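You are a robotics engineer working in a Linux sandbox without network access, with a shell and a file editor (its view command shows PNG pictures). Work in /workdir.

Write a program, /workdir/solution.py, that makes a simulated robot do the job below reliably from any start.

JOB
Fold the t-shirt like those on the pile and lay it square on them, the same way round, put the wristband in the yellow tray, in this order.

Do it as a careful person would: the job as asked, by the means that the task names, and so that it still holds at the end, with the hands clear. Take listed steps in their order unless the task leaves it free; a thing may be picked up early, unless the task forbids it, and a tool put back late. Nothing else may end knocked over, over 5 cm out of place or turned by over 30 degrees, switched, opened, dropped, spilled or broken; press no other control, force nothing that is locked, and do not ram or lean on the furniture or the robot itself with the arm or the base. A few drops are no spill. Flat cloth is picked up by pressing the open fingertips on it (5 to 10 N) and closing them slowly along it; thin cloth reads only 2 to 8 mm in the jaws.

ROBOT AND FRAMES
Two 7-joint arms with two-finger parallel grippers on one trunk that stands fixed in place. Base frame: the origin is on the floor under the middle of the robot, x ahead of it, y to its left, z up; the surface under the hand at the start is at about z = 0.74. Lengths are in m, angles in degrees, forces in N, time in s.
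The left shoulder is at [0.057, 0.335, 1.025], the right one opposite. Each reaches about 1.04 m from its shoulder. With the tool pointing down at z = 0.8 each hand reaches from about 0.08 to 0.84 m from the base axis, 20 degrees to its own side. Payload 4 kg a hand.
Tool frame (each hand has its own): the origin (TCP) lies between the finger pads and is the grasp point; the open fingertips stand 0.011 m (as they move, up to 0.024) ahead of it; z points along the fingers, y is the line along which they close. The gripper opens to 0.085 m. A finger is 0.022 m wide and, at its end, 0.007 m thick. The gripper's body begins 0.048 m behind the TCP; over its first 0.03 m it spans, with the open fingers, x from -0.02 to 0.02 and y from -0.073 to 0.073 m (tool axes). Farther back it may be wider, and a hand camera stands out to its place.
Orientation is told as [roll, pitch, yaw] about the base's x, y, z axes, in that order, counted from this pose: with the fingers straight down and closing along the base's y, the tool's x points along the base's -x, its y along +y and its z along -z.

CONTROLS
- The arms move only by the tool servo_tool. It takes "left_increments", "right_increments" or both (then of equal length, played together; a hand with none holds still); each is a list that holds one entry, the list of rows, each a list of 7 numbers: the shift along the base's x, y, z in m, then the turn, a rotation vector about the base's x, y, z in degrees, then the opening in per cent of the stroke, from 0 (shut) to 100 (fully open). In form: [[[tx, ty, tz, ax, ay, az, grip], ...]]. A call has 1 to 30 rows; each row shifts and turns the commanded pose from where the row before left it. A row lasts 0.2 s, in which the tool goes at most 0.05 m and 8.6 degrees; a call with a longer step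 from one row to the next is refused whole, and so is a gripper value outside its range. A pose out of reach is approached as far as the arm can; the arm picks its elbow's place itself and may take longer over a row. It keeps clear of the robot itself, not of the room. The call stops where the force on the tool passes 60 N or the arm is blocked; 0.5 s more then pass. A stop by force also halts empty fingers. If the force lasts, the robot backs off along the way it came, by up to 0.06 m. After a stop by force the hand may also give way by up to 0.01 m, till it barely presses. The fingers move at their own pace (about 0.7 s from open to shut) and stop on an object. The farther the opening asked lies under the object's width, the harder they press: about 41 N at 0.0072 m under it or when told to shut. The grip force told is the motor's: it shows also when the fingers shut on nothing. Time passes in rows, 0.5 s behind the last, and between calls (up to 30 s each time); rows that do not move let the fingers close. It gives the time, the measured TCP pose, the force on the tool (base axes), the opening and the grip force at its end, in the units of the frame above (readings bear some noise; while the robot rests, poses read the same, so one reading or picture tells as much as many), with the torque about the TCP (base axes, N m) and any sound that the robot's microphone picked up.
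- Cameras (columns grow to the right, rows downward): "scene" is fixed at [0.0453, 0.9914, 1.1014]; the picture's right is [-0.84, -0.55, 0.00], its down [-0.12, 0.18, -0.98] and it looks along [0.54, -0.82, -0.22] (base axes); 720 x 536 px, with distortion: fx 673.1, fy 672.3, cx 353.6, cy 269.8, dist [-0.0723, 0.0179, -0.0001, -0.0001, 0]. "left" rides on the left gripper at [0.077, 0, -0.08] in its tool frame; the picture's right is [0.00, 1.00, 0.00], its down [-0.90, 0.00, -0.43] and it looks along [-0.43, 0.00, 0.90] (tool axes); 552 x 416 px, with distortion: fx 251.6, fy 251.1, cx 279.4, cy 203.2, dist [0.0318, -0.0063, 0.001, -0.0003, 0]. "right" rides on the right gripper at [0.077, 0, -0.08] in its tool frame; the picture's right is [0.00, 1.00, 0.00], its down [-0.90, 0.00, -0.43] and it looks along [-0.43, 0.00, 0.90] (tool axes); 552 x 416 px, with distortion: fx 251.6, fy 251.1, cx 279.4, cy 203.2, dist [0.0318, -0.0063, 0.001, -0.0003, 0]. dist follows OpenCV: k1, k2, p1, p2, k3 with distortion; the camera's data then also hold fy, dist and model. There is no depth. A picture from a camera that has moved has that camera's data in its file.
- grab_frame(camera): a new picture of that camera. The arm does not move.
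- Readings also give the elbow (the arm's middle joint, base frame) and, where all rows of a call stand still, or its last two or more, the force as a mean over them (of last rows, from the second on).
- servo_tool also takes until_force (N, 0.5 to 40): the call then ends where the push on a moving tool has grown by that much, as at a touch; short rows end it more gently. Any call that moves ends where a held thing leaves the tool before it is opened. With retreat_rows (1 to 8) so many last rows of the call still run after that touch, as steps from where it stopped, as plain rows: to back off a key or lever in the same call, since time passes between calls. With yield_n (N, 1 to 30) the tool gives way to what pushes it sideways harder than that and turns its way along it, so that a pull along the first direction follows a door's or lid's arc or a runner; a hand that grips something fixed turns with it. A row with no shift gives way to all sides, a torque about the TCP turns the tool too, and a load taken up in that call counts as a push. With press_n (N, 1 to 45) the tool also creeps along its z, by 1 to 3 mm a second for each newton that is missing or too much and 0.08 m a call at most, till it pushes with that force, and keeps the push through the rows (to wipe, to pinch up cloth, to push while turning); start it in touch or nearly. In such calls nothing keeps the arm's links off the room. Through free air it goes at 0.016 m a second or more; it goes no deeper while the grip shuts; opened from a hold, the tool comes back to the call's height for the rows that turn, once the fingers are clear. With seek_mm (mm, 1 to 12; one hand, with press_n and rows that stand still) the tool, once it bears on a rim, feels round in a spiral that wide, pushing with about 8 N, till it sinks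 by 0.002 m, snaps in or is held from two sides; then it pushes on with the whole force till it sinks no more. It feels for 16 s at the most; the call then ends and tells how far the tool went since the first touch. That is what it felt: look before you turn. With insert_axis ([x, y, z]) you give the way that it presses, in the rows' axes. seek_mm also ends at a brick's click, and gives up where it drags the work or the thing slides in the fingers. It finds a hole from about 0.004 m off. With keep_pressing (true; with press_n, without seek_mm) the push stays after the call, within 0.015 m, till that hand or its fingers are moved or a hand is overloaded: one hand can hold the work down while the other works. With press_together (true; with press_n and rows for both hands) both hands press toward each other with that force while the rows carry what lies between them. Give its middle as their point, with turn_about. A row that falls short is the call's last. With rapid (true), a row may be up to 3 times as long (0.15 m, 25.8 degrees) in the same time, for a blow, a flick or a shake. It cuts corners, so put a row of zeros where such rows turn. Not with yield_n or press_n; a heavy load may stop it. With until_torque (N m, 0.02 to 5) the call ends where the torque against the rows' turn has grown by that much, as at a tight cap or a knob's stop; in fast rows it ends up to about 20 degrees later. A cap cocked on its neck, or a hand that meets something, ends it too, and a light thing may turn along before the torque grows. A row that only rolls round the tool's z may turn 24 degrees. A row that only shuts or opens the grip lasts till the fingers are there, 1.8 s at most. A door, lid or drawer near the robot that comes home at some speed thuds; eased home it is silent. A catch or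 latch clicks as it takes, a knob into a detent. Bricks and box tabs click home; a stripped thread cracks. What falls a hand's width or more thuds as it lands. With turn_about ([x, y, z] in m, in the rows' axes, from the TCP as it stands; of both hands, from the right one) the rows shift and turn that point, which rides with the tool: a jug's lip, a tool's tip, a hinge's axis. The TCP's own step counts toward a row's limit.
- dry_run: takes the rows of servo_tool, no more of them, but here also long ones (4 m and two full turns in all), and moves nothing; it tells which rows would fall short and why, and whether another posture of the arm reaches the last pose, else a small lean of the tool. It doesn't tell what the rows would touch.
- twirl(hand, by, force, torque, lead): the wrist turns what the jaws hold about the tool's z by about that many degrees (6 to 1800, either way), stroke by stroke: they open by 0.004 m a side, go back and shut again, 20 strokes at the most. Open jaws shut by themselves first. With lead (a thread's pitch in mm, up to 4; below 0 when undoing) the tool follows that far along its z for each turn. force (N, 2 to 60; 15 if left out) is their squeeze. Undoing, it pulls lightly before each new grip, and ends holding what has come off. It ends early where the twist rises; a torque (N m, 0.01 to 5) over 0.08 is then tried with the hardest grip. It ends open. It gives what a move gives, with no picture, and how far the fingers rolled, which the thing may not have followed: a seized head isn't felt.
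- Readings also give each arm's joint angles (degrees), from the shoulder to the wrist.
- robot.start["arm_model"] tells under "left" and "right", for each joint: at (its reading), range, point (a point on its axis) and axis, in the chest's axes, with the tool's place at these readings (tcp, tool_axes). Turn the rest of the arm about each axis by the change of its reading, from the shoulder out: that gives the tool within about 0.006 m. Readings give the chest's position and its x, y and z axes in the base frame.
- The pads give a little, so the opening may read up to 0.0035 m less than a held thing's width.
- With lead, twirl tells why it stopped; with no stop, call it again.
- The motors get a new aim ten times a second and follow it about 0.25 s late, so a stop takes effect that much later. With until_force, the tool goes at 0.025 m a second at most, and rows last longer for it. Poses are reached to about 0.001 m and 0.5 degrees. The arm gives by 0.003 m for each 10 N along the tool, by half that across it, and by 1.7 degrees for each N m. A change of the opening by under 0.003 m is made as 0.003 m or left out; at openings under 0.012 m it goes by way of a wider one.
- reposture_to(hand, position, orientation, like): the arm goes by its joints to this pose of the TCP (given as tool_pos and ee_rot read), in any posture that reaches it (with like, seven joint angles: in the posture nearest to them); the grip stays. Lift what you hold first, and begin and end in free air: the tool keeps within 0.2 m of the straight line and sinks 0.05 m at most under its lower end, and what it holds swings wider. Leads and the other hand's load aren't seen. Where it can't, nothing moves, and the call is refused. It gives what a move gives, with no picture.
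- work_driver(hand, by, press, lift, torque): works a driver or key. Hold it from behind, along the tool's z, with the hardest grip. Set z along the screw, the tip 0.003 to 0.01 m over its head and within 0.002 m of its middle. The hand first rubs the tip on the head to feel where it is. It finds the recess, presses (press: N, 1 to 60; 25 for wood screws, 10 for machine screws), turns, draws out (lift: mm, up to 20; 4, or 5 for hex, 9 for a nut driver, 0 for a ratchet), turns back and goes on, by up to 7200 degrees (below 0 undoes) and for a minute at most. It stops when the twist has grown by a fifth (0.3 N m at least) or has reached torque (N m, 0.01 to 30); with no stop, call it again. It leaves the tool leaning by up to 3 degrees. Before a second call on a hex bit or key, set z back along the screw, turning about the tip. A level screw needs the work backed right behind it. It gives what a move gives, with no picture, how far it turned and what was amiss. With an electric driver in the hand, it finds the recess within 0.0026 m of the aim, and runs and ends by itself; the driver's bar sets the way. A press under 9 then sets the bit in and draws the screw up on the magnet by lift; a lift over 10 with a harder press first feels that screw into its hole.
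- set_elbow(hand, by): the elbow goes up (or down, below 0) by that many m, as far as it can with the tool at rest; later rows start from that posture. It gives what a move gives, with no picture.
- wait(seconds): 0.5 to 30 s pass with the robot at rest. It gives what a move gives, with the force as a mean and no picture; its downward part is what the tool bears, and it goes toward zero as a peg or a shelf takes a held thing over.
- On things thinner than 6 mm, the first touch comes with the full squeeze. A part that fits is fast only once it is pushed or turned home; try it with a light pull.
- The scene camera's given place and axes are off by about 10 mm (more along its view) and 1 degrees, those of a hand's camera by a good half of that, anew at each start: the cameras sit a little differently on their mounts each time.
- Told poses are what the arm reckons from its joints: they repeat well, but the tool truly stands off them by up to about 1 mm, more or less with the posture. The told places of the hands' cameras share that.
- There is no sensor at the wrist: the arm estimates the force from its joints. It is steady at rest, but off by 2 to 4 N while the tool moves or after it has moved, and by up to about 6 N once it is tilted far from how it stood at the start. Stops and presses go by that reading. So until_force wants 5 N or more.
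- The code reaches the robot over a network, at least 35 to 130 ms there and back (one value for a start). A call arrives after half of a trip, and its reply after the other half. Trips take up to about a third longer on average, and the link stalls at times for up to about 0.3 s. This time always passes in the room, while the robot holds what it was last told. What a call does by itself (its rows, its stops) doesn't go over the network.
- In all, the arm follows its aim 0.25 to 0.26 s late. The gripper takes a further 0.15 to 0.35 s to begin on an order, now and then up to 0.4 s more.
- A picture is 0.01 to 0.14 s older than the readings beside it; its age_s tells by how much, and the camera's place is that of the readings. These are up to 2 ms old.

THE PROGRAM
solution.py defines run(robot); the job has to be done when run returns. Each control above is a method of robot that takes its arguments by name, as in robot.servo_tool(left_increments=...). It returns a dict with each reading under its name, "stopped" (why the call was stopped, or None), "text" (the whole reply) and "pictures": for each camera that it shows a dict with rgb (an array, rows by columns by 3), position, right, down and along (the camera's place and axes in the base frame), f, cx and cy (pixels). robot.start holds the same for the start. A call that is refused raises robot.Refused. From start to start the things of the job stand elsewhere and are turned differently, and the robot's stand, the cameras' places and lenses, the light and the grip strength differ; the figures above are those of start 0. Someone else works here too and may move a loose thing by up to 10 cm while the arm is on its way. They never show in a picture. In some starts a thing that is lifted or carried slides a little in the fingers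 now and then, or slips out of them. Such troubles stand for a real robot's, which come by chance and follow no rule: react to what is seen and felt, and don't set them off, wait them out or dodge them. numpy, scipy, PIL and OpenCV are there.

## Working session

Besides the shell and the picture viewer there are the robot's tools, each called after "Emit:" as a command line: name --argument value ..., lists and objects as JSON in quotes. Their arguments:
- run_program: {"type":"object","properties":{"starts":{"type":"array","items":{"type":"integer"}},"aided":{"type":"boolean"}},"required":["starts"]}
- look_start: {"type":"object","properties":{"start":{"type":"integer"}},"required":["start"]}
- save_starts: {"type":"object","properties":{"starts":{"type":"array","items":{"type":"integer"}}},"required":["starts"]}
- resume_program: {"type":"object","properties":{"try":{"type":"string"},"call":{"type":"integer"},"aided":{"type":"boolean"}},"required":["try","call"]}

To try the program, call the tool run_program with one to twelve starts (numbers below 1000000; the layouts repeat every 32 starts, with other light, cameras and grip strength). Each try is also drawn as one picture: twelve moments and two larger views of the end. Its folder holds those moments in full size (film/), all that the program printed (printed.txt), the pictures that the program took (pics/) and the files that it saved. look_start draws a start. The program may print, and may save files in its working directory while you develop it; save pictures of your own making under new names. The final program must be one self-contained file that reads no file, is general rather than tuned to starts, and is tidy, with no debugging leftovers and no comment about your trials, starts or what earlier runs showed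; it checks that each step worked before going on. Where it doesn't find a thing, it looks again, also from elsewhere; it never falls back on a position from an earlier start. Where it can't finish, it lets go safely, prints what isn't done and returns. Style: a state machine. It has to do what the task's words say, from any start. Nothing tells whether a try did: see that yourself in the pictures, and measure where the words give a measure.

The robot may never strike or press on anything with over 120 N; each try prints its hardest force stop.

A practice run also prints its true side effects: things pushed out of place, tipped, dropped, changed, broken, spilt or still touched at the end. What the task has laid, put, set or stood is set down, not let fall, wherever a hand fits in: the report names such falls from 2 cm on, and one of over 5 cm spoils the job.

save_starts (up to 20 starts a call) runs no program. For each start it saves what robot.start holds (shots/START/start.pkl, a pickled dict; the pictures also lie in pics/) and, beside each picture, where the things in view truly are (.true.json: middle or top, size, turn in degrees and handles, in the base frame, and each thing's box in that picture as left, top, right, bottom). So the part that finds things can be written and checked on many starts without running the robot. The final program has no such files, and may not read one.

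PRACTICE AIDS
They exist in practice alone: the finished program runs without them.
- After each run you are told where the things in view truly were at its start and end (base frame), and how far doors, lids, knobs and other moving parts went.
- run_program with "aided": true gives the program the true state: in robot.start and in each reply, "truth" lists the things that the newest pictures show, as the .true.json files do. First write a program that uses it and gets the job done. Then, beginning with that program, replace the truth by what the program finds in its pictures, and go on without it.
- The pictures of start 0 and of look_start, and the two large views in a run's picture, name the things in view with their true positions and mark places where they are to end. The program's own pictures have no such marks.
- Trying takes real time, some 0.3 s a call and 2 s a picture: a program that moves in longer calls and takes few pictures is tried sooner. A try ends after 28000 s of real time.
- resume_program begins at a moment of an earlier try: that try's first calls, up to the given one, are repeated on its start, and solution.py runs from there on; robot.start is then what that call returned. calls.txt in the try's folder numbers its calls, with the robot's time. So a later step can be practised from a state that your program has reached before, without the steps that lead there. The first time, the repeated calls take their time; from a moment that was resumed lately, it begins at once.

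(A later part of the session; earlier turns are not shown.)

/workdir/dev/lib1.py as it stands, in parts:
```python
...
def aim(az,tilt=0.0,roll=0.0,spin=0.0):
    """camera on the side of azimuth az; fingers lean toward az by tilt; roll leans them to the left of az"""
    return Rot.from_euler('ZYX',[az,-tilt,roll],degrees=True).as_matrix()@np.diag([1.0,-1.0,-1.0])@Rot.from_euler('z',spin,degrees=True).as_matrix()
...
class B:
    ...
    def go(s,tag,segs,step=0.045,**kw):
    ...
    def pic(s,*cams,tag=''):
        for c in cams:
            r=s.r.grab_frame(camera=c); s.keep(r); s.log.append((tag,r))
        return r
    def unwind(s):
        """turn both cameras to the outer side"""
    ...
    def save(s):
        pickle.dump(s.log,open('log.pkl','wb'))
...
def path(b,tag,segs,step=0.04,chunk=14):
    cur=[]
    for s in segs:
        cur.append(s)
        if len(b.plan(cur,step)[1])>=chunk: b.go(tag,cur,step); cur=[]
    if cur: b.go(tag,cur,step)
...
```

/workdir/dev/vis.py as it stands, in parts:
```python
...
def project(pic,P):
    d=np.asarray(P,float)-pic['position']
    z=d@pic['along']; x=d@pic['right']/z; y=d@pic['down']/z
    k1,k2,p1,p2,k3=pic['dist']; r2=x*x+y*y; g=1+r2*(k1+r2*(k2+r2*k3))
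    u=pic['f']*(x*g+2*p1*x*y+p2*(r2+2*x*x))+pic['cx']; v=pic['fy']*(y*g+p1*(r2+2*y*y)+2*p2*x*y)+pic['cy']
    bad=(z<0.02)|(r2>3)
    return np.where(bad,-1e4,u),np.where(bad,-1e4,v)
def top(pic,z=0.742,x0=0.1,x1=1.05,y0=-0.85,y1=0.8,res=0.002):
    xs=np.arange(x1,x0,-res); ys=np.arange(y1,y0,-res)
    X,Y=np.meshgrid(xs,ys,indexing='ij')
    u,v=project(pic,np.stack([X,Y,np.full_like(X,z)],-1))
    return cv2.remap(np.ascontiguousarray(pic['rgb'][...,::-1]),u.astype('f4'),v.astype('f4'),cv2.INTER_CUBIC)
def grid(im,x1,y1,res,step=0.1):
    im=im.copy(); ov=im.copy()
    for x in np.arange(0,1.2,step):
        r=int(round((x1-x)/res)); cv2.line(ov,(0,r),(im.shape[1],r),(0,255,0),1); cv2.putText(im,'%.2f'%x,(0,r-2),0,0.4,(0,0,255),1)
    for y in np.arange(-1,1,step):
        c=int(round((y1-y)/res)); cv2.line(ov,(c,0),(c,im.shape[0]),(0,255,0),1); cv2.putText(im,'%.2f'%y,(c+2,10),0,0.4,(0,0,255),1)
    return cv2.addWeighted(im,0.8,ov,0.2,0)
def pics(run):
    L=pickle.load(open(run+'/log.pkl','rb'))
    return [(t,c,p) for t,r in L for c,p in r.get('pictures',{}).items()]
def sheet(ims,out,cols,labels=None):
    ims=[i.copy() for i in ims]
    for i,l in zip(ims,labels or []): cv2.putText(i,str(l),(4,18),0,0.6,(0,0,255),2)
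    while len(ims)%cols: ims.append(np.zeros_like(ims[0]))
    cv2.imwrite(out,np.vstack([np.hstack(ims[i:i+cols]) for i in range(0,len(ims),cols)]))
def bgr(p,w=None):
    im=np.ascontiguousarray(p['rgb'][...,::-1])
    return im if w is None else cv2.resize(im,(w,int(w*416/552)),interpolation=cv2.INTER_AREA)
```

View /workdir/runs/008_start0/film.png

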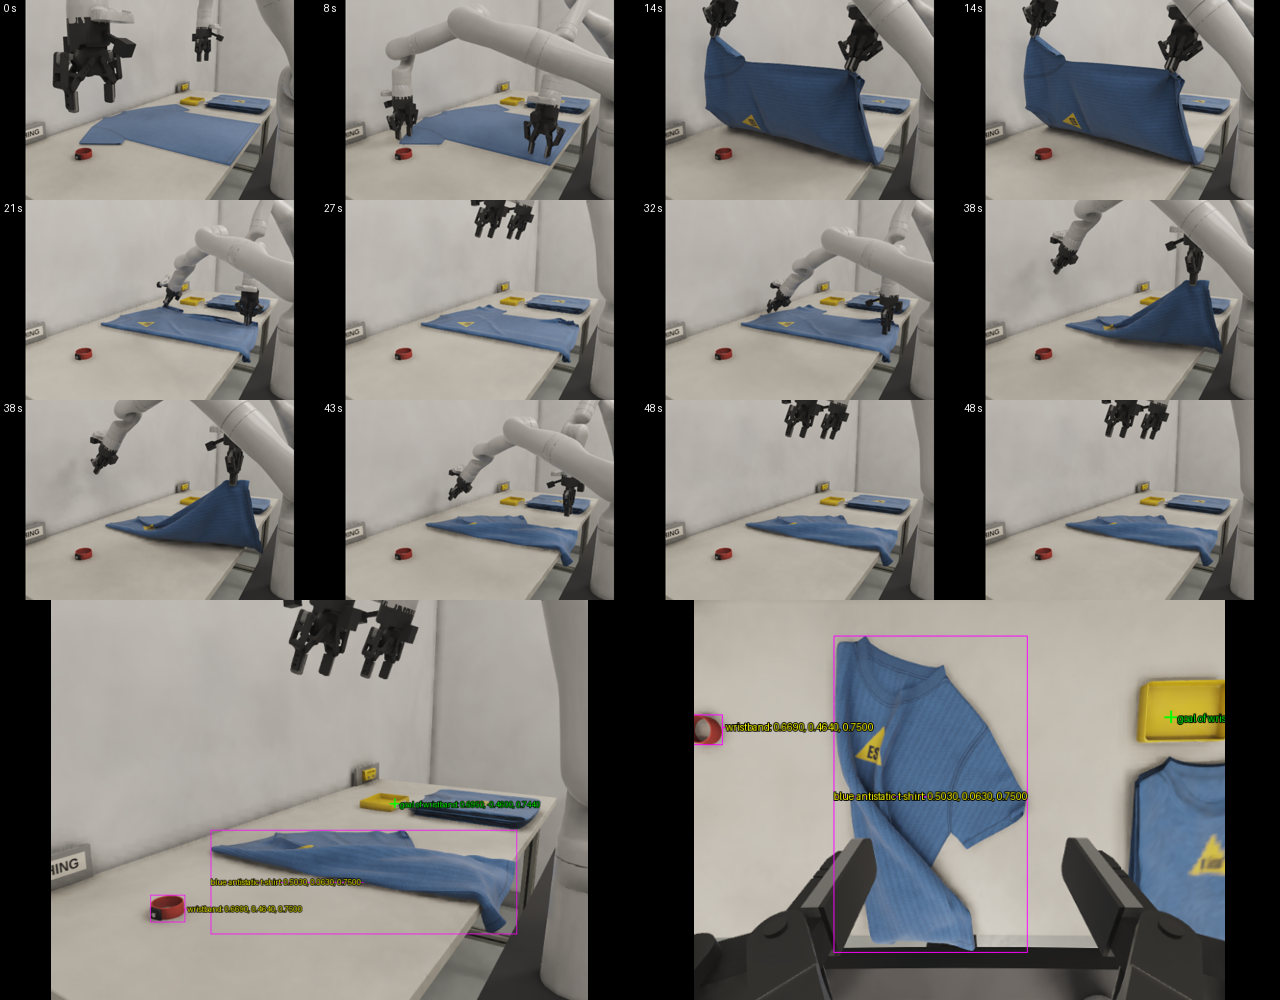

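View /workdir/start0/pics/000_scene.png

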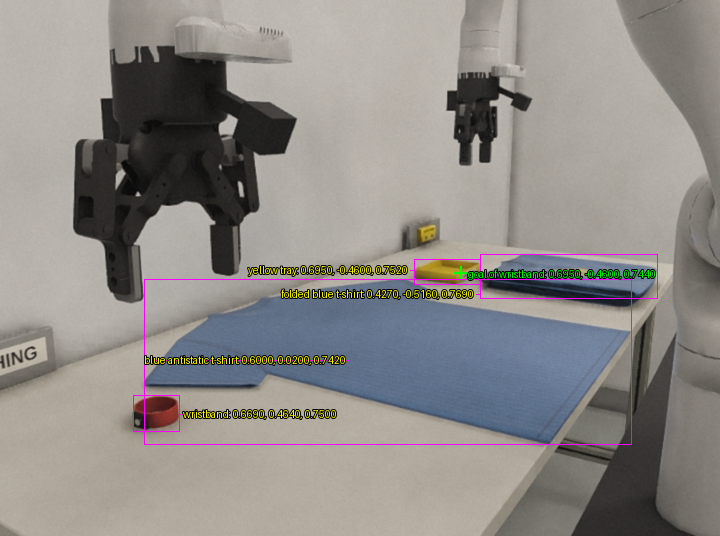

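```bash
cd /workdir && cat runs/008_start0/trace.txt | cut -c1-200 | head -80; cat runs/008_start0/calls.txt | head -60; ls runs/008_start0 runs/008_start0/pics
```

```text
{'k': 'Y', 'f': 0.22, 'zn': 0.3, 'on': 0.15, 'of': 0.17} 1798334726.9190285
unwind t=5.0 wall=6  
    l [0.395 0.662 0.978] err [ 0.2  0.2 -0.5] 0.1 F [0.4, -0.8, 2.0] o 0.0851 0.1 [-58  26 -20  83   9  73  37]
    r [ 0.516 -0.17   1.015] err [0.  0.  0.2] 0.3 F [2.8, 1.4, 0.3] o 0.0851 0.1 [ 17  25  -4  76   2  79 -21]
to t=8.3 wall=10  
    l [0.766 0.373 0.754] err [ 0.   0.4 -0.2] 0.3 F [0.4, 0.9, 1.8] o 0.0451 0.0 [ -7  70 -14  36  14  73  -2]
    r [0.278 0.256 0.757] err [-0.5 -0.2 -0.2] 0.3 F [1.2, -0.4, -0.5] o 0.0451 0.0 [ 54  50 -21  90  23  26   0]
down t=9.3 wall=19  
    l [0.767 0.372 0.741] err [ 0.7 -0.2  0.4] 0.2 F [0.4, 1.7, 4.5] o 0.0451 0.1 [ -7  71 -14  36  14  72  -2]
    r [0.278 0.256 0.744] err [ 0.5 -0.1  0.6] 0.3 F [0.9, -0.9, -0.2] o 0.0451 0.0 [ 55  51 -20  90  23  24   0]
close t=11.6 wall=72  
    l [0.766 0.351 0.742] err [0.3 0.7 1.9] 0.3 F [-1.0, 1.6, 5.9] o 0.0033 41.0 [ -5  71 -14  37  14  71  -4]
    r [0.28  0.256 0.746] err [1.6 0.5 2.9] 0.4 F [3.7, -1.3, 5.3] o 0.0037 40.6 [ 55  51 -20  90  23  23   0]
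lift t=14.3 wall=164  
    l [0.766 0.39  1.133] err [ 0.   0.4 -1.3] 0.3 F [0.7, -0.3, -1.3] o 0.0033 40.5 [-11  41 -18  34  13  82   1]
    r [0.278 0.37  1.04 ] err [ 0.   0.3 -0.2] 0.3 F [2.4, -1.3, -1.4] o 0.0033 40.9 [ 49  35 -33  76  16  33   5]
over t=18.2 wall=275  
    l [ 0.767 -0.038  0.98 ] err [ 0.6 -0.1  0.6] 0.3 F [-2.2, 0.6, -0.3] o 0.0033 40.6 [ 25  54 -14  36  18  66 -37]
    r [ 0.278 -0.038  0.886] err [-0.4 -0.3  0.3] 0.3 F [0.9, 0.7, 0.6] o 0.0033 40.5 [ 29  21 -31 113  14  50  18]
over t=20.7 wall=356  
    l [ 0.766 -0.241  0.754] err [ 0.1 -0.1  1.8] 0.3 F [-1.3, -0.8, 1.8] o 0.0033 40.7 [ 38  76  -8  36  21  30 -59]
    r [ 0.278 -0.147  0.753] err [-0.3 -0.1  0.7] 0.3 F [3.1, 0.8, -1.3] o 0.0033 40.5 [ 28  31 -16 136  29  17  16]
rel t=22.9 wall=388  
    l [ 0.766 -0.241  0.812] err [ 0.3  0.3 -0. ] 0.3 F [-1.1, 0.1, -0.8] o 0.0352 0.0 [ 38  71  -9  36  20  35 -58]
    r [ 0.277 -0.147  0.812] err [-0.5 -0.4  0.2] 0.2 F [1.0, 1.8, -0.5] o 0.0352 0.1 [ 18  22 -28 132  20  30  24]
look t=27.1 wall=404  
    l [0.551 0.149 1.12 ] err [ 1.2 -0.7  0.2] 0.2 F [-0.6, 0.3, 1.0] o 0.0851 0.1 [ 15  15 -15  75  14  73 -31]
    r [ 0.55 -0.11  1.12] err [-0.2 -0.  -0.3] 0.3 F [0.8, -1.9, -0.3] o 0.0851 0.0 [ 19  18 -16  72  16  75 -36]
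to t=31.4 wall=413  
    l [ 0.878 -0.06   0.761] err [ 0.3  0.3 -0.3] 0.2 F [-0.7, -1.5, 0.3] o 0.0451 0.0 [ 30  75  -2  37  34  32 -46]
    r [ 0.262 -0.06   0.754] err [-0.8  0.1 -0.1] 0.1 F [1.3, 1.8, -0.8] o 0.0448 0.1 [ 42  33 -14 126  21  23 -74]
down t=32.4 wall=419  
    l [ 0.878 -0.06   0.748] err [ 0.5 -0.3  0.8] 0.1 F [-0.6, 0.4, 1.0] o 0.0451 0.2 [ 30  77  -2  37  34  31 -46]
    r [ 0.263 -0.06   0.74 ] err [-0.1  0.2  0.5] 0.0 F [0.2, 2.5, 1.5] o 0.0448 0.1 [ 43  35 -13 127  22  20 -75]
close t=34.9 wall=449  
    l [ 0.879 -0.038  0.747] err [ 0.5 -0.1  0.1] 0.3 F [-0.4, -1.2, 0.4] o 0.0 30.9 [ 29  74  -1  43  35  26 -48]
    r [ 0.263 -0.037  0.742] err [0.4 0.6 2.3] 0.2 F [2.4, -0.3, 8.6] o 0.0041 15.0 [ 46  36 -13 123  21  22 -76]
lift2 t=38.1 wall=482  
    l [0.879 0.188 0.981] err [ 1.3 -1.9  0.8] 0.3 F [0.8, 1.7, -0.5] o 0.0 31.0 [  2  48 -19  59  28  34 -30]
    r [0.263 0.19  0.98 ] err [-0.2  0.4  0.2] 0.1 F [1.8, 1.0, -0.5] o 0.0041 14.3 [ 59  38 -20  63  13  82 -77]
lay2 t=41.4 wall=518  
    l [ 0.878 -0.047  0.759] err [ 0.3 -2.2  0.7] 0.2 F [-0.5, 1.2, 0.6] o 0.0 30.7 [ 30  74  -1  41  33  29 -56]
    r [ 0.263 -0.045  0.758] err [ 0.   0.1 -0.3] 0.1 F [1.4, -0.2, 0.1] o 0.0041 14.5 [ 43  34 -15 124  20  25 -74]
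rel t=43.4 wall=534  
    l [ 0.879 -0.067  0.818] err [ 0.6 -1.5 -0.4] 0.1 F [-1.2, -0.5, -0.2] o 0.0348 0.1 [ 30  72  -3  35  31  37 -52]
    r [ 0.263 -0.065  0.818] err [-0.1  0.   0.2] 0.2 F [1.2, -1.0, -0.1] o 0.0348 0.1 [ 36  24 -21 124  15  34 -68]
look t=47.7 wall=541  
    l [0.551 0.21  1.12 ] err [ 0.9 -0.4  0.2] 0.1 F [0.5, -1.0, 0.7] o 0.0851 0.0 [  4  12 -17  79  11  71 -22]
    r [ 0.55  -0.049  1.12 ] err [-0.   0.6 -0.4] 0.0 F [2.5, -0.6, -1.4] o 0.0847 0.1 [ 27  23 -17  65  20  78 -43]
1798335269.8405771
1 5.0 s servo_tool
2 8.3 s servo_tool
3 9.3 s servo_tool
4 9.3 s grab_frame
5 9.4 s grab_frame
6 11.6 s servo_tool
7 11.7 s grab_frame
8 11.8 s grab_frame
9 14.3 s servo_tool
10 14.4 s grab_frame
11 14.4 s grab_frame
12 14.5 s grab_frame
13 18.2 s servo_tool
14 20.7 s servo_tool
15 20.8 s grab_frame
16 20.8 s grab_frame
17 22.9 s servo_tool
18 23.0 s grab_frame
19 23.0 s grab_frame
20 27.1 s servo_tool
21 27.2 s grab_frame
22 27.2 s grab_frame
23 27.3 s grab_frame
24 31.4 s servo_tool
25 32.4 s servo_tool
26 32.4 s grab_frame
27 32.5 s grab_frame
28 34.9 s servo_tool
29 35.0 s grab_frame
30 35.0 s grab_frame
31 38.1 s servo_tool
32 38.2 s grab_frame
33 38.2 s grab_frame
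34 38.3 s grab_frame
35 41.4 s servo_tool
36 41.4 s grab_frame
37 41.5 s grab_frame
38 43.4 s servo_tool
39 43.5 s grab_frame
40 43.5 s grab_frame
41 47.7 s servo_tool
42 47.7 s grab_frame
43 47.8 s grab_frame
44 47.8 s grab_frame
runs/008_start0:
calls.txt
film
film.png
log.pkl
pics
printed.txt
solution.py
trace.txt

runs/008_start0/pics:
000_left.json
000_left.png
000_right.json
000_right.png
000_scene.json
000_scene.png
005_right.json
005_right.png
006_left.json
006_left.png
008_right.json
008_right.png
009_left.json
009_left.png
012_left.json
012_left.png
013_right.json
013_right.png
014_scene.json
014_scene.png
018_left.json
018_left.png
019_right.json
019_right.png
021_left.json
021_left.png
022_right.json
022_right.png
025_left.json
025_left.png
026_right.json
026_right.png
027_scene.json
027_scene.png
031_right.json
031_right.png
032_left.json
032_left.png
034_right.json
034_right.png
035_left.json
035_left.png
038_left.json
038_left.png
039_right.json
039_right.png
040_scene.json
040_scene.png
042_left.json
042_left.png
043_right.json
043_right.png
046_left.json
046_left.png
047_right.json
047_right.png
049_left.json
049_left.png
050_right.json
050_right.png
051_scene.json
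051_scene.png
```

```bash
cd /workdir && cat > /tmp/v.py <<'E'
import sys; sys.path.insert(0,'dev')
from vis import *
P=pics('runs/008_start0')
for i,(t,c,p) in enumerate(P): print(i,t,c,end='; ')
print({k:(v if k!='rgb' else v.shape) for k,v in P[0][2].items()})
ims=[grid(top(p,x0=0.1,x1=1.0,y0=-0.45,y1=0.45,res=0.0015),1.0,0.45,0.0015) for t,c,p in P if t=='top' and c!='scene'][:2]
a=np.hstack(ims)
b=np.hstack([cv2.resize(bgr(p),(400,301)) for t,c,p in P if t=='mid'][:3])
cv2.imwrite('view/a.png',np.vstack([a[:,:1200],b]))
E
python3 /tmp/v.py
```

```text
0 on right; 1 on left; 2 closed right; 3 closed left; 4 mid left; 5 mid right; 6 mid scene; 7 end left; 8 end right; 9 rel left; 10 rel right; 11 top left; 12 top right; 13 top scene; 14 on right; 15 on left; 16 closed right; 17 closed left; 18 mid left; 19 mid right; 20 mid scene; 21 end left; 22 end right; 23 rel left; 24 rel right; 25 top left; 26 top right; 27 top scene; {'position': array([0.2808, 0.2949, 0.8674]), 'right': array([ 0.9958, -0.0921,  0.0029]), 'down': array([-0.0918, -0.9889,  0.1172]), 'along': array([-0.008 , -0.1169, -0.9931]), 'f': 251.6, 'cx': 279.4, 'cy': 203.2, 'fy': 251.1, 'dist': array([ 0.0318, -0.0063,  0.001 , -0.0003,  0.    ]), 'model': 'radial', 'age_s': 0.054, 'rgb': (416, 552, 3)}
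```

View /workdir/view/a.png

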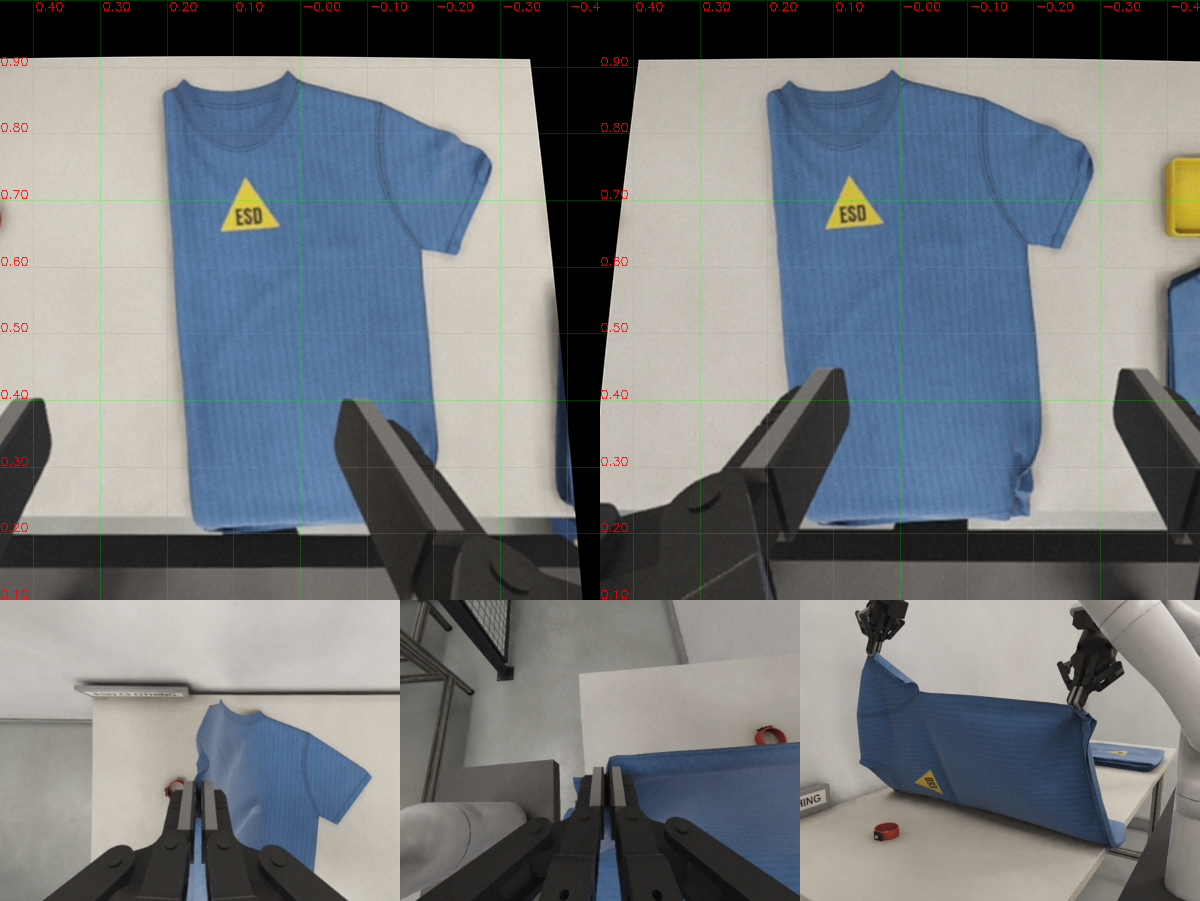

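```bash
cd /workdir && cat > dev/exp4.py <<'E'
def run(robot):
    b=B(robot); b.unwind()
    try:
        for tag,L,R in [('out',(0.5,0.5,1.15,90),(0.5,-0.45,1.15,-90)),('near',(0.38,0.3,1.15,0),(0.38,-0.1,1.15,0)),('far',(0.68,0.3,1.15,0),(0.68,-0.1,1.15,0)),
                        ('in',(0.58,0.33,1.15,-90),(0.58,-0.13,1.15,90)),('low',(0.58,0.4,0.98,-90),(0.58,-0.2,0.98,90)),('mid',(0.55,0.3,1.15,0),(0.45,-0.5,1.15,0)),('pile',(0.55,0.15,1.15,90),(0.44,-0.58,1.15,90))]:
            b.go(tag,[{'left':(L[:3],aim(L[3],10),0),'right':(R[:3],aim(R[3],10),0)}]); b.pic('left','right',tag=tag)
    finally: b.save()
E
cat dev/lib1.py dev/exp4.py > solution.py && python3 dev/fake.py 0 6 && python3 - <<'E'
import json,glob
for n in range(32):
    T={}
    for c in('left','right','scene'):
        for t in json.load(open(f'/workdir/shots/{n}/pics/000_{c}.true.json'))['things']: T[t['name'],'top' in t,round(t.get('centre',[0,0,0])[2],2)]=t
    s=T[[k for k in T if 'antistatic' in k[0]][0]]; c=s['own_corners']
    w=[t for k,t in T.items() if k[0]=='wristband']; p=[(t['centre'],t['yaw']) for k,t in T.items() if 'folded' in k[0]]; tr=[t['centre'][:2] for k,t in T.items() if 'tray' in k[0] and not k[1]]
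    print(n,'hem',round((c[0][0]+c[1][0])/2,3),'c',round((c[0][1]+c[1][1])/2,3),'band',[t['centre'][:2] for t in w],'pile',[(a[:2],b) for a,b in p],'tray',tr)
E
```

```text
0 sim time 23
6 sim time 23
0 hem 0.233 c 0.02 band [[0.669, 0.464]] pile [([0.427, -0.516], -89.0)] tray [[0.695, -0.46]]
1 hem 0.183 c 0.02 band [[0.692, 0.493]] pile [([0.377, -0.516], -89.0), ([0.395, -0.523], -91.0)] tray [[0.645, -0.46]]
2 hem 0.219 c 0.012 band [[0.463, 0.432]] pile [] tray [[0.645, -0.51]]
3 hem 0.283 c 0.02 band [[0.627, 0.593]] pile [([0.477, -0.516], -89.0)] tray []
4 hem 0.215 c 0.169 band [[0.468, 0.57]] pile [([0.429, -0.406], -87.0), ([0.446, -0.41], -90.0)] tray []
5 hem 0.204 c 0.054 band [[0.722, 0.492]] pile [([0.377, -0.516], -89.0), ([0.395, -0.523], -91.0)] tray [[0.645, -0.46]]
6 hem 0.283 c -0.03 band [[0.684, 0.442]] pile [([0.477, -0.568], -87.0), ([0.493, -0.572], -89.0)] tray [[0.745, -0.51]]
7 hem 0.183 c 0.02 band [[0.648, 0.568]] pile [([0.377, -0.516], -89.0), ([0.395, -0.523], -91.0)] tray [[0.645, -0.46]]
8 hem 0.183 c 0.02 band [[0.589, 0.403]] pile [([0.373, -0.467], -89.0), ([0.391, -0.474], -92.0)] tray [[0.645, -0.46]]
9 hem 0.244 c 0.221 band [[0.617, 0.583]] pile [([0.427, -0.366], -89.0), ([0.445, -0.373], -91.0)] tray [[0.695, -0.31]]
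10 hem 0.211 c 0.148 band [[0.593, 0.582]] pile [] tray []
11 hem 0.233 c 0.142 band [[0.683, 0.649]] pile [([0.427, -0.416], -89.0), ([0.445, -0.423], -91.0)] tray [[0.695, -0.36]]
12 hem 0.233 c 0.17 band [[0.617, 0.714]] pile [([0.426, -0.344], -89.0), ([0.444, -0.351], -92.0)] tray []
13 hem 0.308 c 0.082 band [[0.66, 0.443]] pile [([0.476, -0.484], -87.0), ([0.493, -0.488], -90.0)] tray [[0.745, -0.46]]
14 hem 0.183 c 0.02 band [[0.623, 0.513]] pile [] tray []
15 hem 0.241 c 0.167 band [[0.648, 0.542]] pile [([0.427, -0.416], -89.0), ([0.445, -0.423], -91.0)] tray [[0.695, -0.36]]
16 hem 0.183 c 0.02 band [[0.423, 0.474]] pile [([0.375, -0.502], -89.0), ([0.393, -0.509], -92.0)] tray [[0.645, -0.46]]
17 hem 0.215 c 0.131 band [[0.691, 0.598]] pile [([0.42, -0.442], -89.0), ([0.438, -0.449], -92.0)] tray [[0.695, -0.41]]
18 hem 0.183 c 0.07 band [[0.525, 0.483]] pile [([0.377, -0.466], -89.0), ([0.395, -0.473], -91.0)] tray []
19 hem 0.183 c 0.07 band [[0.491, 0.467]] pile [([0.377, -0.466], -89.0), ([0.395, -0.473], -91.0)] tray [[0.645, -0.41]]
20 hem 0.184 c 0.097 band [[0.466, 0.486]] pile [([0.37, -0.45], -89.0), ([0.388, -0.458], -92.0)] tray [[0.645, -0.41]]
21 hem 0.233 c -0.03 band [[0.619, 0.416]] pile [] tray []
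22 hem 0.233 c 0.07 band [[0.585, 0.475]] pile [([0.427, -0.466], -89.0), ([0.445, -0.473], -91.0)] tray [[0.695, -0.41]]
23 hem 0.183 c 0.02 band [[0.508, 0.504]] pile [([0.377, -0.516], -89.0), ([0.395, -0.523], -91.0)] tray [[0.645, -0.46]]
24 hem 0.233 c 0.07 band [[0.561, 0.468]] pile [([0.426, -0.479], -87.0)] tray [[0.695, -0.41]]
25 hem 0.174 c 0.193 band [[0.711, 0.605]] pile [([0.377, -0.366], -89.0), ([0.395, -0.373], -91.0)] tray []
26 hem 0.23 c 0.128 band [[0.683, 0.621]] pile [([0.423, -0.452], -89.0), ([0.441, -0.458], -92.0)] tray [[0.695, -0.41]]
27 hem 0.183 c 0.07 band [[0.666, 0.534]] pile [([0.369, -0.451], -89.0), ([0.387, -0.457], -91.0)] tray [[0.645, -0.41]]
28 hem 0.214 c 0.074 band [[0.682, 0.465]] pile [([0.377, -0.516], -89.0)] tray [[0.645, -0.46]]
29 hem 0.223 c 0.195 band [[0.629, 0.682]] pile [] tray []
30 hem 0.233 c -0.03 band [[0.627, 0.408]] pile [([0.423, -0.58], -89.0), ([0.441, -0.586], -91.0)] tray [[0.695, -0.51]]
31 hem 0.283 c 0.07 band [[0.657, 0.443]] pile [([0.475, -0.449], -87.0), ([0.491, -0.453], -90.0)] tray [[0.745, -0.41]]
```

Emit:
run_program --starts '[6,8,9,12,13,25,30,0]' --aided true

```text
start 6: the program ran to its end; ended at 25 s after 22 calls; force stops 0; side effects: none; picture: runs/009_start6/film.png
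truly, at the start (base frame, m): blue antistatic t-shirt middle [0.65, -0.03, 0.742], its own corners (two of the hem, then the upper outer ends) [[0.283, -0.279, 0.742], [0.283, 0.219, 0.741], [0.833, 0.332, 0.742], [0.832, -0.392, 0.741]], the middle of its top edge [0.963, -0.03, 0.742], 100% lying open; wristband middle [0.684, 0.442, 0.75], turned 74.0 degrees; yellow tray top [0.745, -0.51, 0.744], turned -90.0 degrees; folded blue t-shirt middle [0.477, -0.568, 0.769], turned -87.0 degrees; folded blue t-shirt middle [0.493, -0.572, 0.749], turned -89.0 degrees; yellow tray middle [0.745, -0.51, 0.752], turned -90.0 degrees
truly, at the end (base frame, m): blue antistatic t-shirt middle [0.65, -0.03, 0.742], its own corners (two of the hem, then the upper outer ends) [[0.283, -0.279, 0.742], [0.283, 0.219, 0.741], [0.833, 0.332, 0.742], [0.832, -0.392, 0.741]], the middle of its top edge [0.963, -0.03, 0.742], 100% lying open; wristband middle [0.684, 0.442, 0.75], turned 74.0 degrees; yellow tray top [0.745, -0.51, 0.744], turned -90.0 degrees; folded blue t-shirt middle [0.477, -0.568, 0.769], turned -87.0 degrees; folded blue t-shirt middle [0.493, -0.572, 0.749], turned -89.0 degrees

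start 8: the program ran to its end; ended at 24 s after 22 calls; force stops 0; side effects: none; picture: runs/009_start8/film.png
truly, at the start (base frame, m): blue antistatic t-shirt middle [0.55, 0.02, 0.742], its own corners (two of the hem, then the upper outer ends) [[0.183, -0.229, 0.742], [0.183, 0.269, 0.741], [0.733, 0.382, 0.742], [0.732, -0.342, 0.741]], the middle of its top edge [0.863, 0.02, 0.742], 100% lying open; wristband middle [0.589, 0.403, 0.75], turned 77.0 degrees; yellow tray top [0.645, -0.46, 0.744], turned -90.0 degrees; folded blue t-shirt middle [0.373, -0.467, 0.769], turned -89.0 degrees; yellow tray middle [0.645, -0.46, 0.752], turned -90.0 degrees; folded blue t-shirt middle [0.391, -0.474, 0.749], turned -92.0 degrees
truly, at the end (base frame, m): blue antistatic t-shirt middle [0.55, 0.02, 0.742], its own corners (two of the hem, then the upper outer ends) [[0.183, -0.229, 0.742], [0.183, 0.269, 0.741], [0.733, 0.382, 0.742], [0.732, -0.342, 0.741]], the middle of its top edge [0.863, 0.02, 0.742], 100% lying open; wristband middle [0.589, 0.403, 0.75], turned 77.0 degrees; yellow tray top [0.645, -0.46, 0.744], turned -90.0 degrees; folded blue t-shirt middle [0.373, -0.467, 0.769], turned -89.0 degrees; folded blue t-shirt middle [0.391, -0.474, 0.749], turned -92.0 degrees

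start 9: the program ran to its end; ended at 26 s after 22 calls; force stops 0; side effects: none; picture: runs/009_start9/film.png
truly, at the start (base frame, m): blue antistatic t-shirt middle [0.611, 0.209, 0.742], its own corners (two of the hem, then the upper outer ends) [[0.236, -0.027, 0.742], [0.252, 0.47, 0.742], [0.805, 0.565, 0.742], [0.781, -0.158, 0.741]], the middle of its top edge [0.924, 0.199, 0.742], 100% lying open; wristband middle [0.617, 0.583, 0.75], turned -103.0 degrees; yellow tray top [0.695, -0.31, 0.744], turned -90.0 degrees; folded blue t-shirt middle [0.427, -0.366, 0.769], turned -89.0 degrees; folded blue t-shirt middle [0.445, -0.373, 0.749], turned -91.0 degrees; yellow tray middle [0.695, -0.31, 0.752], turned -90.0 degrees
truly, at the end (base frame, m): blue antistatic t-shirt middle [0.611, 0.209, 0.742], its own corners (two of the hem, then the upper outer ends) [[0.236, -0.027, 0.742], [0.252, 0.47, 0.742], [0.805, 0.565, 0.742], [0.781, -0.158, 0.741]], the middle of its top edge [0.924, 0.199, 0.742], 100% lying open; wristband middle [0.617, 0.583, 0.75], turned -103.0 degrees; yellow tray top [0.695, -0.31, 0.744], turned -90.0 degrees

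start 12: the program ran to its end; ended at 28 s after 22 calls; force stops 0; side effects: none; picture: runs/009_start12/film.png
truly, at the start (base frame, m): blue antistatic t-shirt middle [0.6, 0.17, 0.742], its own corners (two of the hem, then the upper outer ends) [[0.233, -0.079, 0.742], [0.233, 0.419, 0.741], [0.783, 0.532, 0.742], [0.782, -0.192, 0.741]], the middle of its top edge [0.913, 0.17, 0.742], 100% lying open; wristband middle [0.617, 0.714, 0.75], turned 97.0 degrees; yellow tray top [0.695, -0.31, 0.744], turned -90.0 degrees; folded blue t-shirt middle [0.426, -0.344, 0.769], turned -89.0 degrees; folded blue t-shirt middle [0.444, -0.351, 0.749], turned -92.0 degrees
truly, at the end (base frame, m): blue antistatic t-shirt middle [0.6, 0.17, 0.742], its own corners (two of the hem, then the upper outer ends) [[0.233, -0.079, 0.742], [0.233, 0.419, 0.741], [0.783, 0.532, 0.742], [0.782, -0.192, 0.741]], the middle of its top edge [0.913, 0.17, 0.742], 100% lying open; wristband middle [0.617, 0.714, 0.75], turned 97.0 degrees; yellow tray top [0.695, -0.31, 0.744], turned -90.0 degrees

start 13: the program ran to its end; ended at 27 s after 22 calls; force stops 0; side effects: none; picture: runs/009_start13/film.png
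truly, at the start (base frame, m): blue antistatic t-shirt middle [0.675, 0.065, 0.742], its own corners (two of the hem, then the upper outer ends) [[0.297, -0.167, 0.742], [0.32, 0.33, 0.742], [0.873, 0.418, 0.742], [0.841, -0.304, 0.741]], the middle of its top edge [0.984, 0.052, 0.742], 100% lying open; wristband middle [0.66, 0.443, 0.75], turned -77.0 degrees; yellow tray top [0.745, -0.46, 0.744], turned -90.0 degrees; folded blue t-shirt middle [0.476, -0.484, 0.769], turned -87.0 degrees; folded blue t-shirt middle [0.493, -0.488, 0.749], turned -90.0 degrees; yellow tray middle [0.745, -0.46, 0.752], turned -90.0 degrees
truly, at the end (base frame, m): blue antistatic t-shirt middle [0.675, 0.065, 0.742], its own corners (two of the hem, then the upper outer ends) [[0.297, -0.167, 0.742], [0.32, 0.33, 0.742], [0.873, 0.418, 0.742], [0.841, -0.304, 0.741]], the middle of its top edge [0.984, 0.052, 0.742], 100% lying open; wristband middle [0.66, 0.443, 0.75], turned -77.0 degrees; yellow tray top [0.745, -0.46, 0.744], turned -90.0 degrees; folded blue t-shirt middle [0.476, -0.484, 0.769], turned -87.0 degrees; folded blue t-shirt middle [0.493, -0.488, 0.749], turned -90.0 degrees

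start 25: the program ran to its end; ended at 26 s after 22 calls; force stops 0; side effects: none; picture: runs/009_start25/film.png
truly, at the start (base frame, m): blue antistatic t-shirt middle [0.539, 0.206, 0.742], its own corners (two of the hem, then the upper outer ends) [[0.181, -0.055, 0.742], [0.168, 0.441, 0.731], [0.705, 0.571, 0.752], [0.733, -0.148, 0.741]], the middle of its top edge [0.852, 0.218, 0.742], 100% lying open; wristband middle [0.711, 0.605, 0.75], turned -44.0 degrees; yellow tray top [0.645, -0.31, 0.744], turned -90.0 degrees; folded blue t-shirt middle [0.377, -0.366, 0.769], turned -89.0 degrees; folded blue t-shirt middle [0.395, -0.373, 0.749], turned -91.0 degrees
truly, at the end (base frame, m): blue antistatic t-shirt middle [0.539, 0.206, 0.742], its own corners (two of the hem, then the upper outer ends) [[0.181, -0.055, 0.742], [0.168, 0.441, 0.731], [0.705, 0.571, 0.752], [0.733, -0.148, 0.741]], the middle of its top edge [0.852, 0.218, 0.742], 100% lying open; wristband middle [0.711, 0.605, 0.75], turned -44.0 degrees; yellow tray top [0.645, -0.31, 0.744], turned -90.0 degrees

start 30: the program ran to its end; ended at 28 s after 22 calls; force stops 0; side effects: none; picture: runs/009_start30/film.png
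truly, at the start (base frame, m): blue antistatic t-shirt middle [0.6, -0.03, 0.742], its own corners (two of the hem, then the upper outer ends) [[0.233, -0.279, 0.742], [0.233, 0.219, 0.741], [0.783, 0.332, 0.742], [0.782, -0.392, 0.741]], the middle of its top edge [0.913, -0.03, 0.742], 100% lying open; wristband middle [0.627, 0.408, 0.75], turned 15.0 degrees; yellow tray top [0.695, -0.51, 0.744], turned -90.0 degrees; folded blue t-shirt middle [0.423, -0.58, 0.769], turned -89.0 degrees; yellow tray middle [0.695, -0.51, 0.752], turned -90.0 degrees; folded blue t-shirt middle [0.441, -0.586, 0.749], turned -91.0 degrees
truly, at the end (base frame, m): blue antistatic t-shirt middle [0.6, -0.03, 0.742], its own corners (two of the hem, then the upper outer ends) [[0.233, -0.279, 0.742], [0.233, 0.219, 0.741], [0.783, 0.332, 0.742], [0.782, -0.392, 0.741]], the middle of its top edge [0.913, -0.03, 0.742], 100% lying open; wristband middle [0.627, 0.408, 0.75], turned 15.0 degrees; yellow tray top [0.695, -0.51, 0.744], turned -90.0 degrees; folded blue t-shirt middle [0.423, -0.58, 0.769], turned -89.0 degrees; folded blue t-shirt middle [0.441, -0.586, 0.749], turned -91.0 degrees

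start 0: the program ran to its end; ended at 24 s after 22 calls; force stops 0; side effects: none; picture: runs/009_start0/film.png
truly, at the start (base frame, m): blue antistatic t-shirt middle [0.6, 0.02, 0.742], its own corners (two of the hem, then the upper outer ends) [[0.233, -0.229, 0.742], [0.233, 0.269, 0.741], [0.783, 0.382, 0.742], [0.782, -0.342, 0.741]], the middle of its top edge [0.913, 0.02, 0.742], 100% lying open; wristband middle [0.669, 0.464, 0.75], turned -173.0 degrees; yellow tray top [0.695, -0.46, 0.744], turned -90.0 degrees; folded blue t-shirt middle [0.427, -0.516, 0.769], turned -89.0 degrees; yellow tray middle [0.695, -0.46, 0.752], turned -90.0 degrees
truly, at the end (base frame, m): blue antistatic t-shirt middle [0.6, 0.02, 0.742], its own corners (two of the hem, then the upper outer ends) [[0.233, -0.229, 0.742], [0.233, 0.269, 0.741], [0.783, 0.382, 0.742], [0.782, -0.342, 0.741]], the middle of its top edge [0.913, 0.02, 0.742], 100% lying open; wristband middle [0.669, 0.464, 0.75], turned -173.0 degrees; yellow tray top [0.695, -0.46, 0.744], turned -90.0 degrees; folded blue t-shirt middle [0.427, -0.516, 0.769], turned -89.0 degrees; folded blue t-shirt middle [0.445, -0.523, 0.749], turned -91.0 degrees
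```

```bash
cd /workdir && cat > /tmp/v.py <<'E'
import sys; sys.path.insert(0,'dev')
from vis import *
P=pics('runs/009_start25')
sheet([bgr(p,368) for t,c,p in P],'view/a.png',4,[t+' '+c for t,c,p in P])
E
python3 /tmp/v.py
```

```text
(no output)
```

View /workdir/view/a.png

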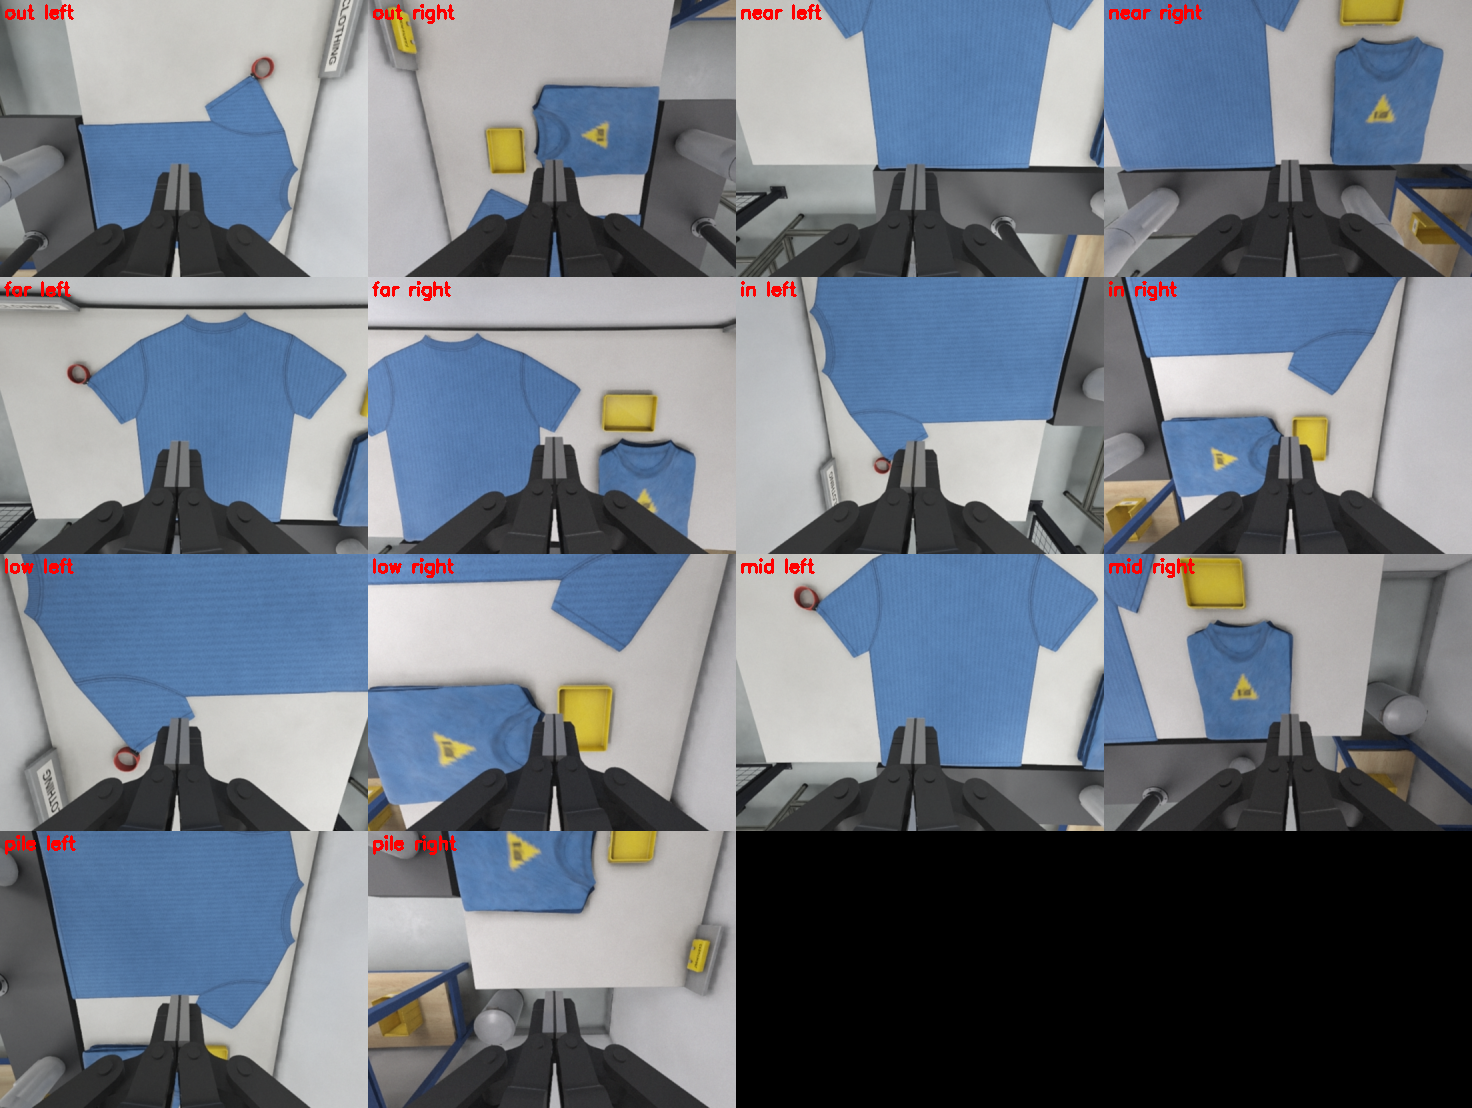

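```bash
cd /workdir && cat > /tmp/v.py <<'E'
import sys,json,pickle; sys.path.insert(0,'dev')
from vis import *
def col(p,P,r=2):
    u,v=project(p,np.array(P)); u=int(u);v=int(v)
    if not(r<=u<552-r and r<=v<230): return None
    return np.median(p['rgb'][v-r:v+r+1,u-r:u+r+1].reshape(-1,3),0).astype(int)
for n in range(32):
    S=pickle.load(open(f'shots/{n}/start.pkl','rb'))
    out=[]
    for h in('left','right'):
        im=S['pictures'][h]['rgb'][:230].reshape(-1,3).astype(float)+2
        lb=np.log(im[:,2]/im[:,0]); br=im.mean(1)
        blue=im[(lb>0.35)&(br>40)]; tab=im[(abs(lb)<0.25)&(br>np.percentile(br[abs(lb)<0.25],40))]
        f=lambda a: '-' if len(a)<300 else '%3d %3d %3d (%.2f)'%(*np.median(a,0),np.log(np.median(a[:,2])/np.median(a[:,0])))
        out+= [f(blue),f(tab)]
    print(n,' | '.join(out))
ims=[]
for n in (6,8,9,12,13,25,30,0):
    P=pics('runs/009_start%d'%n)
    ims+= [np.stack([p['rgb'].max(2) for t,c,p in P if c==h]).std(0) for h in('left','right')]
m=np.hstack([np.vstack([cv2.resize(np.clip(i*8,0,255).astype('u1'),(276,208)) for i in ims[k:k+2]]) for k in range(0,8,2)])
cv2.imwrite('view/a.png',m)
M=np.stack([i<5 for i in ims]).any(0)
for r in range(220,416,15):
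    c=np.where(M[r])[0]; print(r,c.min() if len(c) else '',c.max() if len(c) else '',end=' ; ')
E
python3 /tmp/v.py
```

```text
0 - | 203 196 183 (-0.10) |  79 107 141 (0.58) | 176 171 162 (-0.08)
1  90 124 166 (0.61) | 222 214 206 (-0.07) |  98 136 183 (0.62) | 223 220 214 (-0.04)
2  75 108 147 (0.67) | 181 184 180 (-0.01) |  85 121 165 (0.66) | 195 197 193 (-0.01)
3  90 128 178 (0.68) | 205 205 203 (-0.01) |  79 112 157 (0.69) | 193 192 191 (-0.01)
4  76 115 159 (0.74) | 192 196 192 (0.00) |  73 108 149 (0.71) | 182 186 183 (0.01)
5  82 116 160 (0.67) | 206 204 197 (-0.04) |  60  85 120 (0.69) | 149 147 145 (-0.03)
6  71 105 153 (0.77) | 176 180 184 (0.04) |  74 109 155 (0.74) | 177 180 182 (0.03)
7  85 117 153 (0.59) | 192 189 177 (-0.08) |  84 111 143 (0.53) | 196 186 172 (-0.13)
8  88 126 172 (0.67) | 179 179 176 (-0.02) |  85 121 164 (0.66) | 192 194 190 (-0.01)
9  82 113 149 (0.60) | 197 192 181 (-0.08) |  80 113 153 (0.65) | 195 196 191 (-0.02)
10  72 108 152 (0.75) | 177 180 180 (0.02) |  74 109 153 (0.73) | 177 179 178 (0.01)
11  95 153 222 (0.85) | 204 234 250 (0.20) |  88 121 162 (0.61) | 192 190 187 (-0.03)
12  61  86 121 (0.68) | 154 152 148 (-0.04) |  84 123 173 (0.72) | 208 209 207 (-0.00)
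13  86 122 166 (0.66) | 197 196 192 (-0.03) |  84 115 151 (0.59) | 190 184 176 (-0.08)
14 107 144 185 (0.55) | 203 196 189 (-0.07) | 115 146 183 (0.46) | 236 220 207 (-0.13)
15  63  94 134 (0.75) | 173 174 173 (0.00) |  86 127 179 (0.73) | 215 218 216 (0.00)
16 102 143 190 (0.62) | 229 226 218 (-0.05) |  83 121 163 (0.67) | 186 192 188 (0.01)
17  89 128 180 (0.70) | 202 203 205 (0.01) |  84 120 168 (0.69) | 193 194 196 (0.02)
18  88 122 165 (0.63) | 216 208 199 (-0.08) |  87 125 172 (0.68) | 207 208 204 (-0.01)
19  97 137 186 (0.65) | 210 211 210 (0.00) |  87 118 158 (0.60) | 193 188 182 (-0.06)
20  83 117 155 (0.62) | 196 194 185 (-0.06) |  85 120 158 (0.62) | 199 200 191 (-0.04)
21  86 121 164 (0.65) | 193 192 188 (-0.03) |  83 116 154 (0.62) | 189 187 180 (-0.05)
22  85 121 159 (0.63) | 206 207 197 (-0.04) |  87 119 154 (0.57) | 194 189 177 (-0.09)
23  83 118 164 (0.68) | 196 196 196 (0.00) |  83 122 170 (0.72) | 184 190 193 (0.05)
24  77 113 157 (0.71) | 178 179 177 (-0.01) |  75 110 153 (0.71) | 178 180 178 (0.00)
25  80 115 159 (0.69) | 207 206 201 (-0.03) |  85 118 162 (0.64) | 206 202 202 (-0.02)
26  95 129 168 (0.57) | 213 209 201 (-0.06) |  89 122 160 (0.59) | 193 192 185 (-0.04)
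27  83 112 153 (0.61) | 183 177 176 (-0.04) |  84 118 162 (0.66) | 185 185 183 (-0.01)
28  81 115 160 (0.68) | 196 195 194 (-0.01) |  79 114 159 (0.70) | 176 178 177 (0.01)
29  87 124 161 (0.62) | 216 214 198 (-0.09) |  69  96 132 (0.65) | 166 162 158 (-0.05)
30  89 123 162 (0.60) | 220 216 204 (-0.08) |  90 125 168 (0.62) | 202 204 198 (-0.02)
31  90 123 163 (0.59) | 215 208 199 (-0.08) |  97 134 178 (0.61) | 211 207 201 (-0.05)
220 224 276 ; 235 214 286 ; 250 238 322 ; 265 236 328 ; 280 229 331 ; 295 167 372 ; 310 143 397 ; 325 119 422 ; 340 93 444 ; 355 68 467 ; 370 44 490 ; 385 22 513 ; 400 0 535 ; 415 0 551 ; 
```

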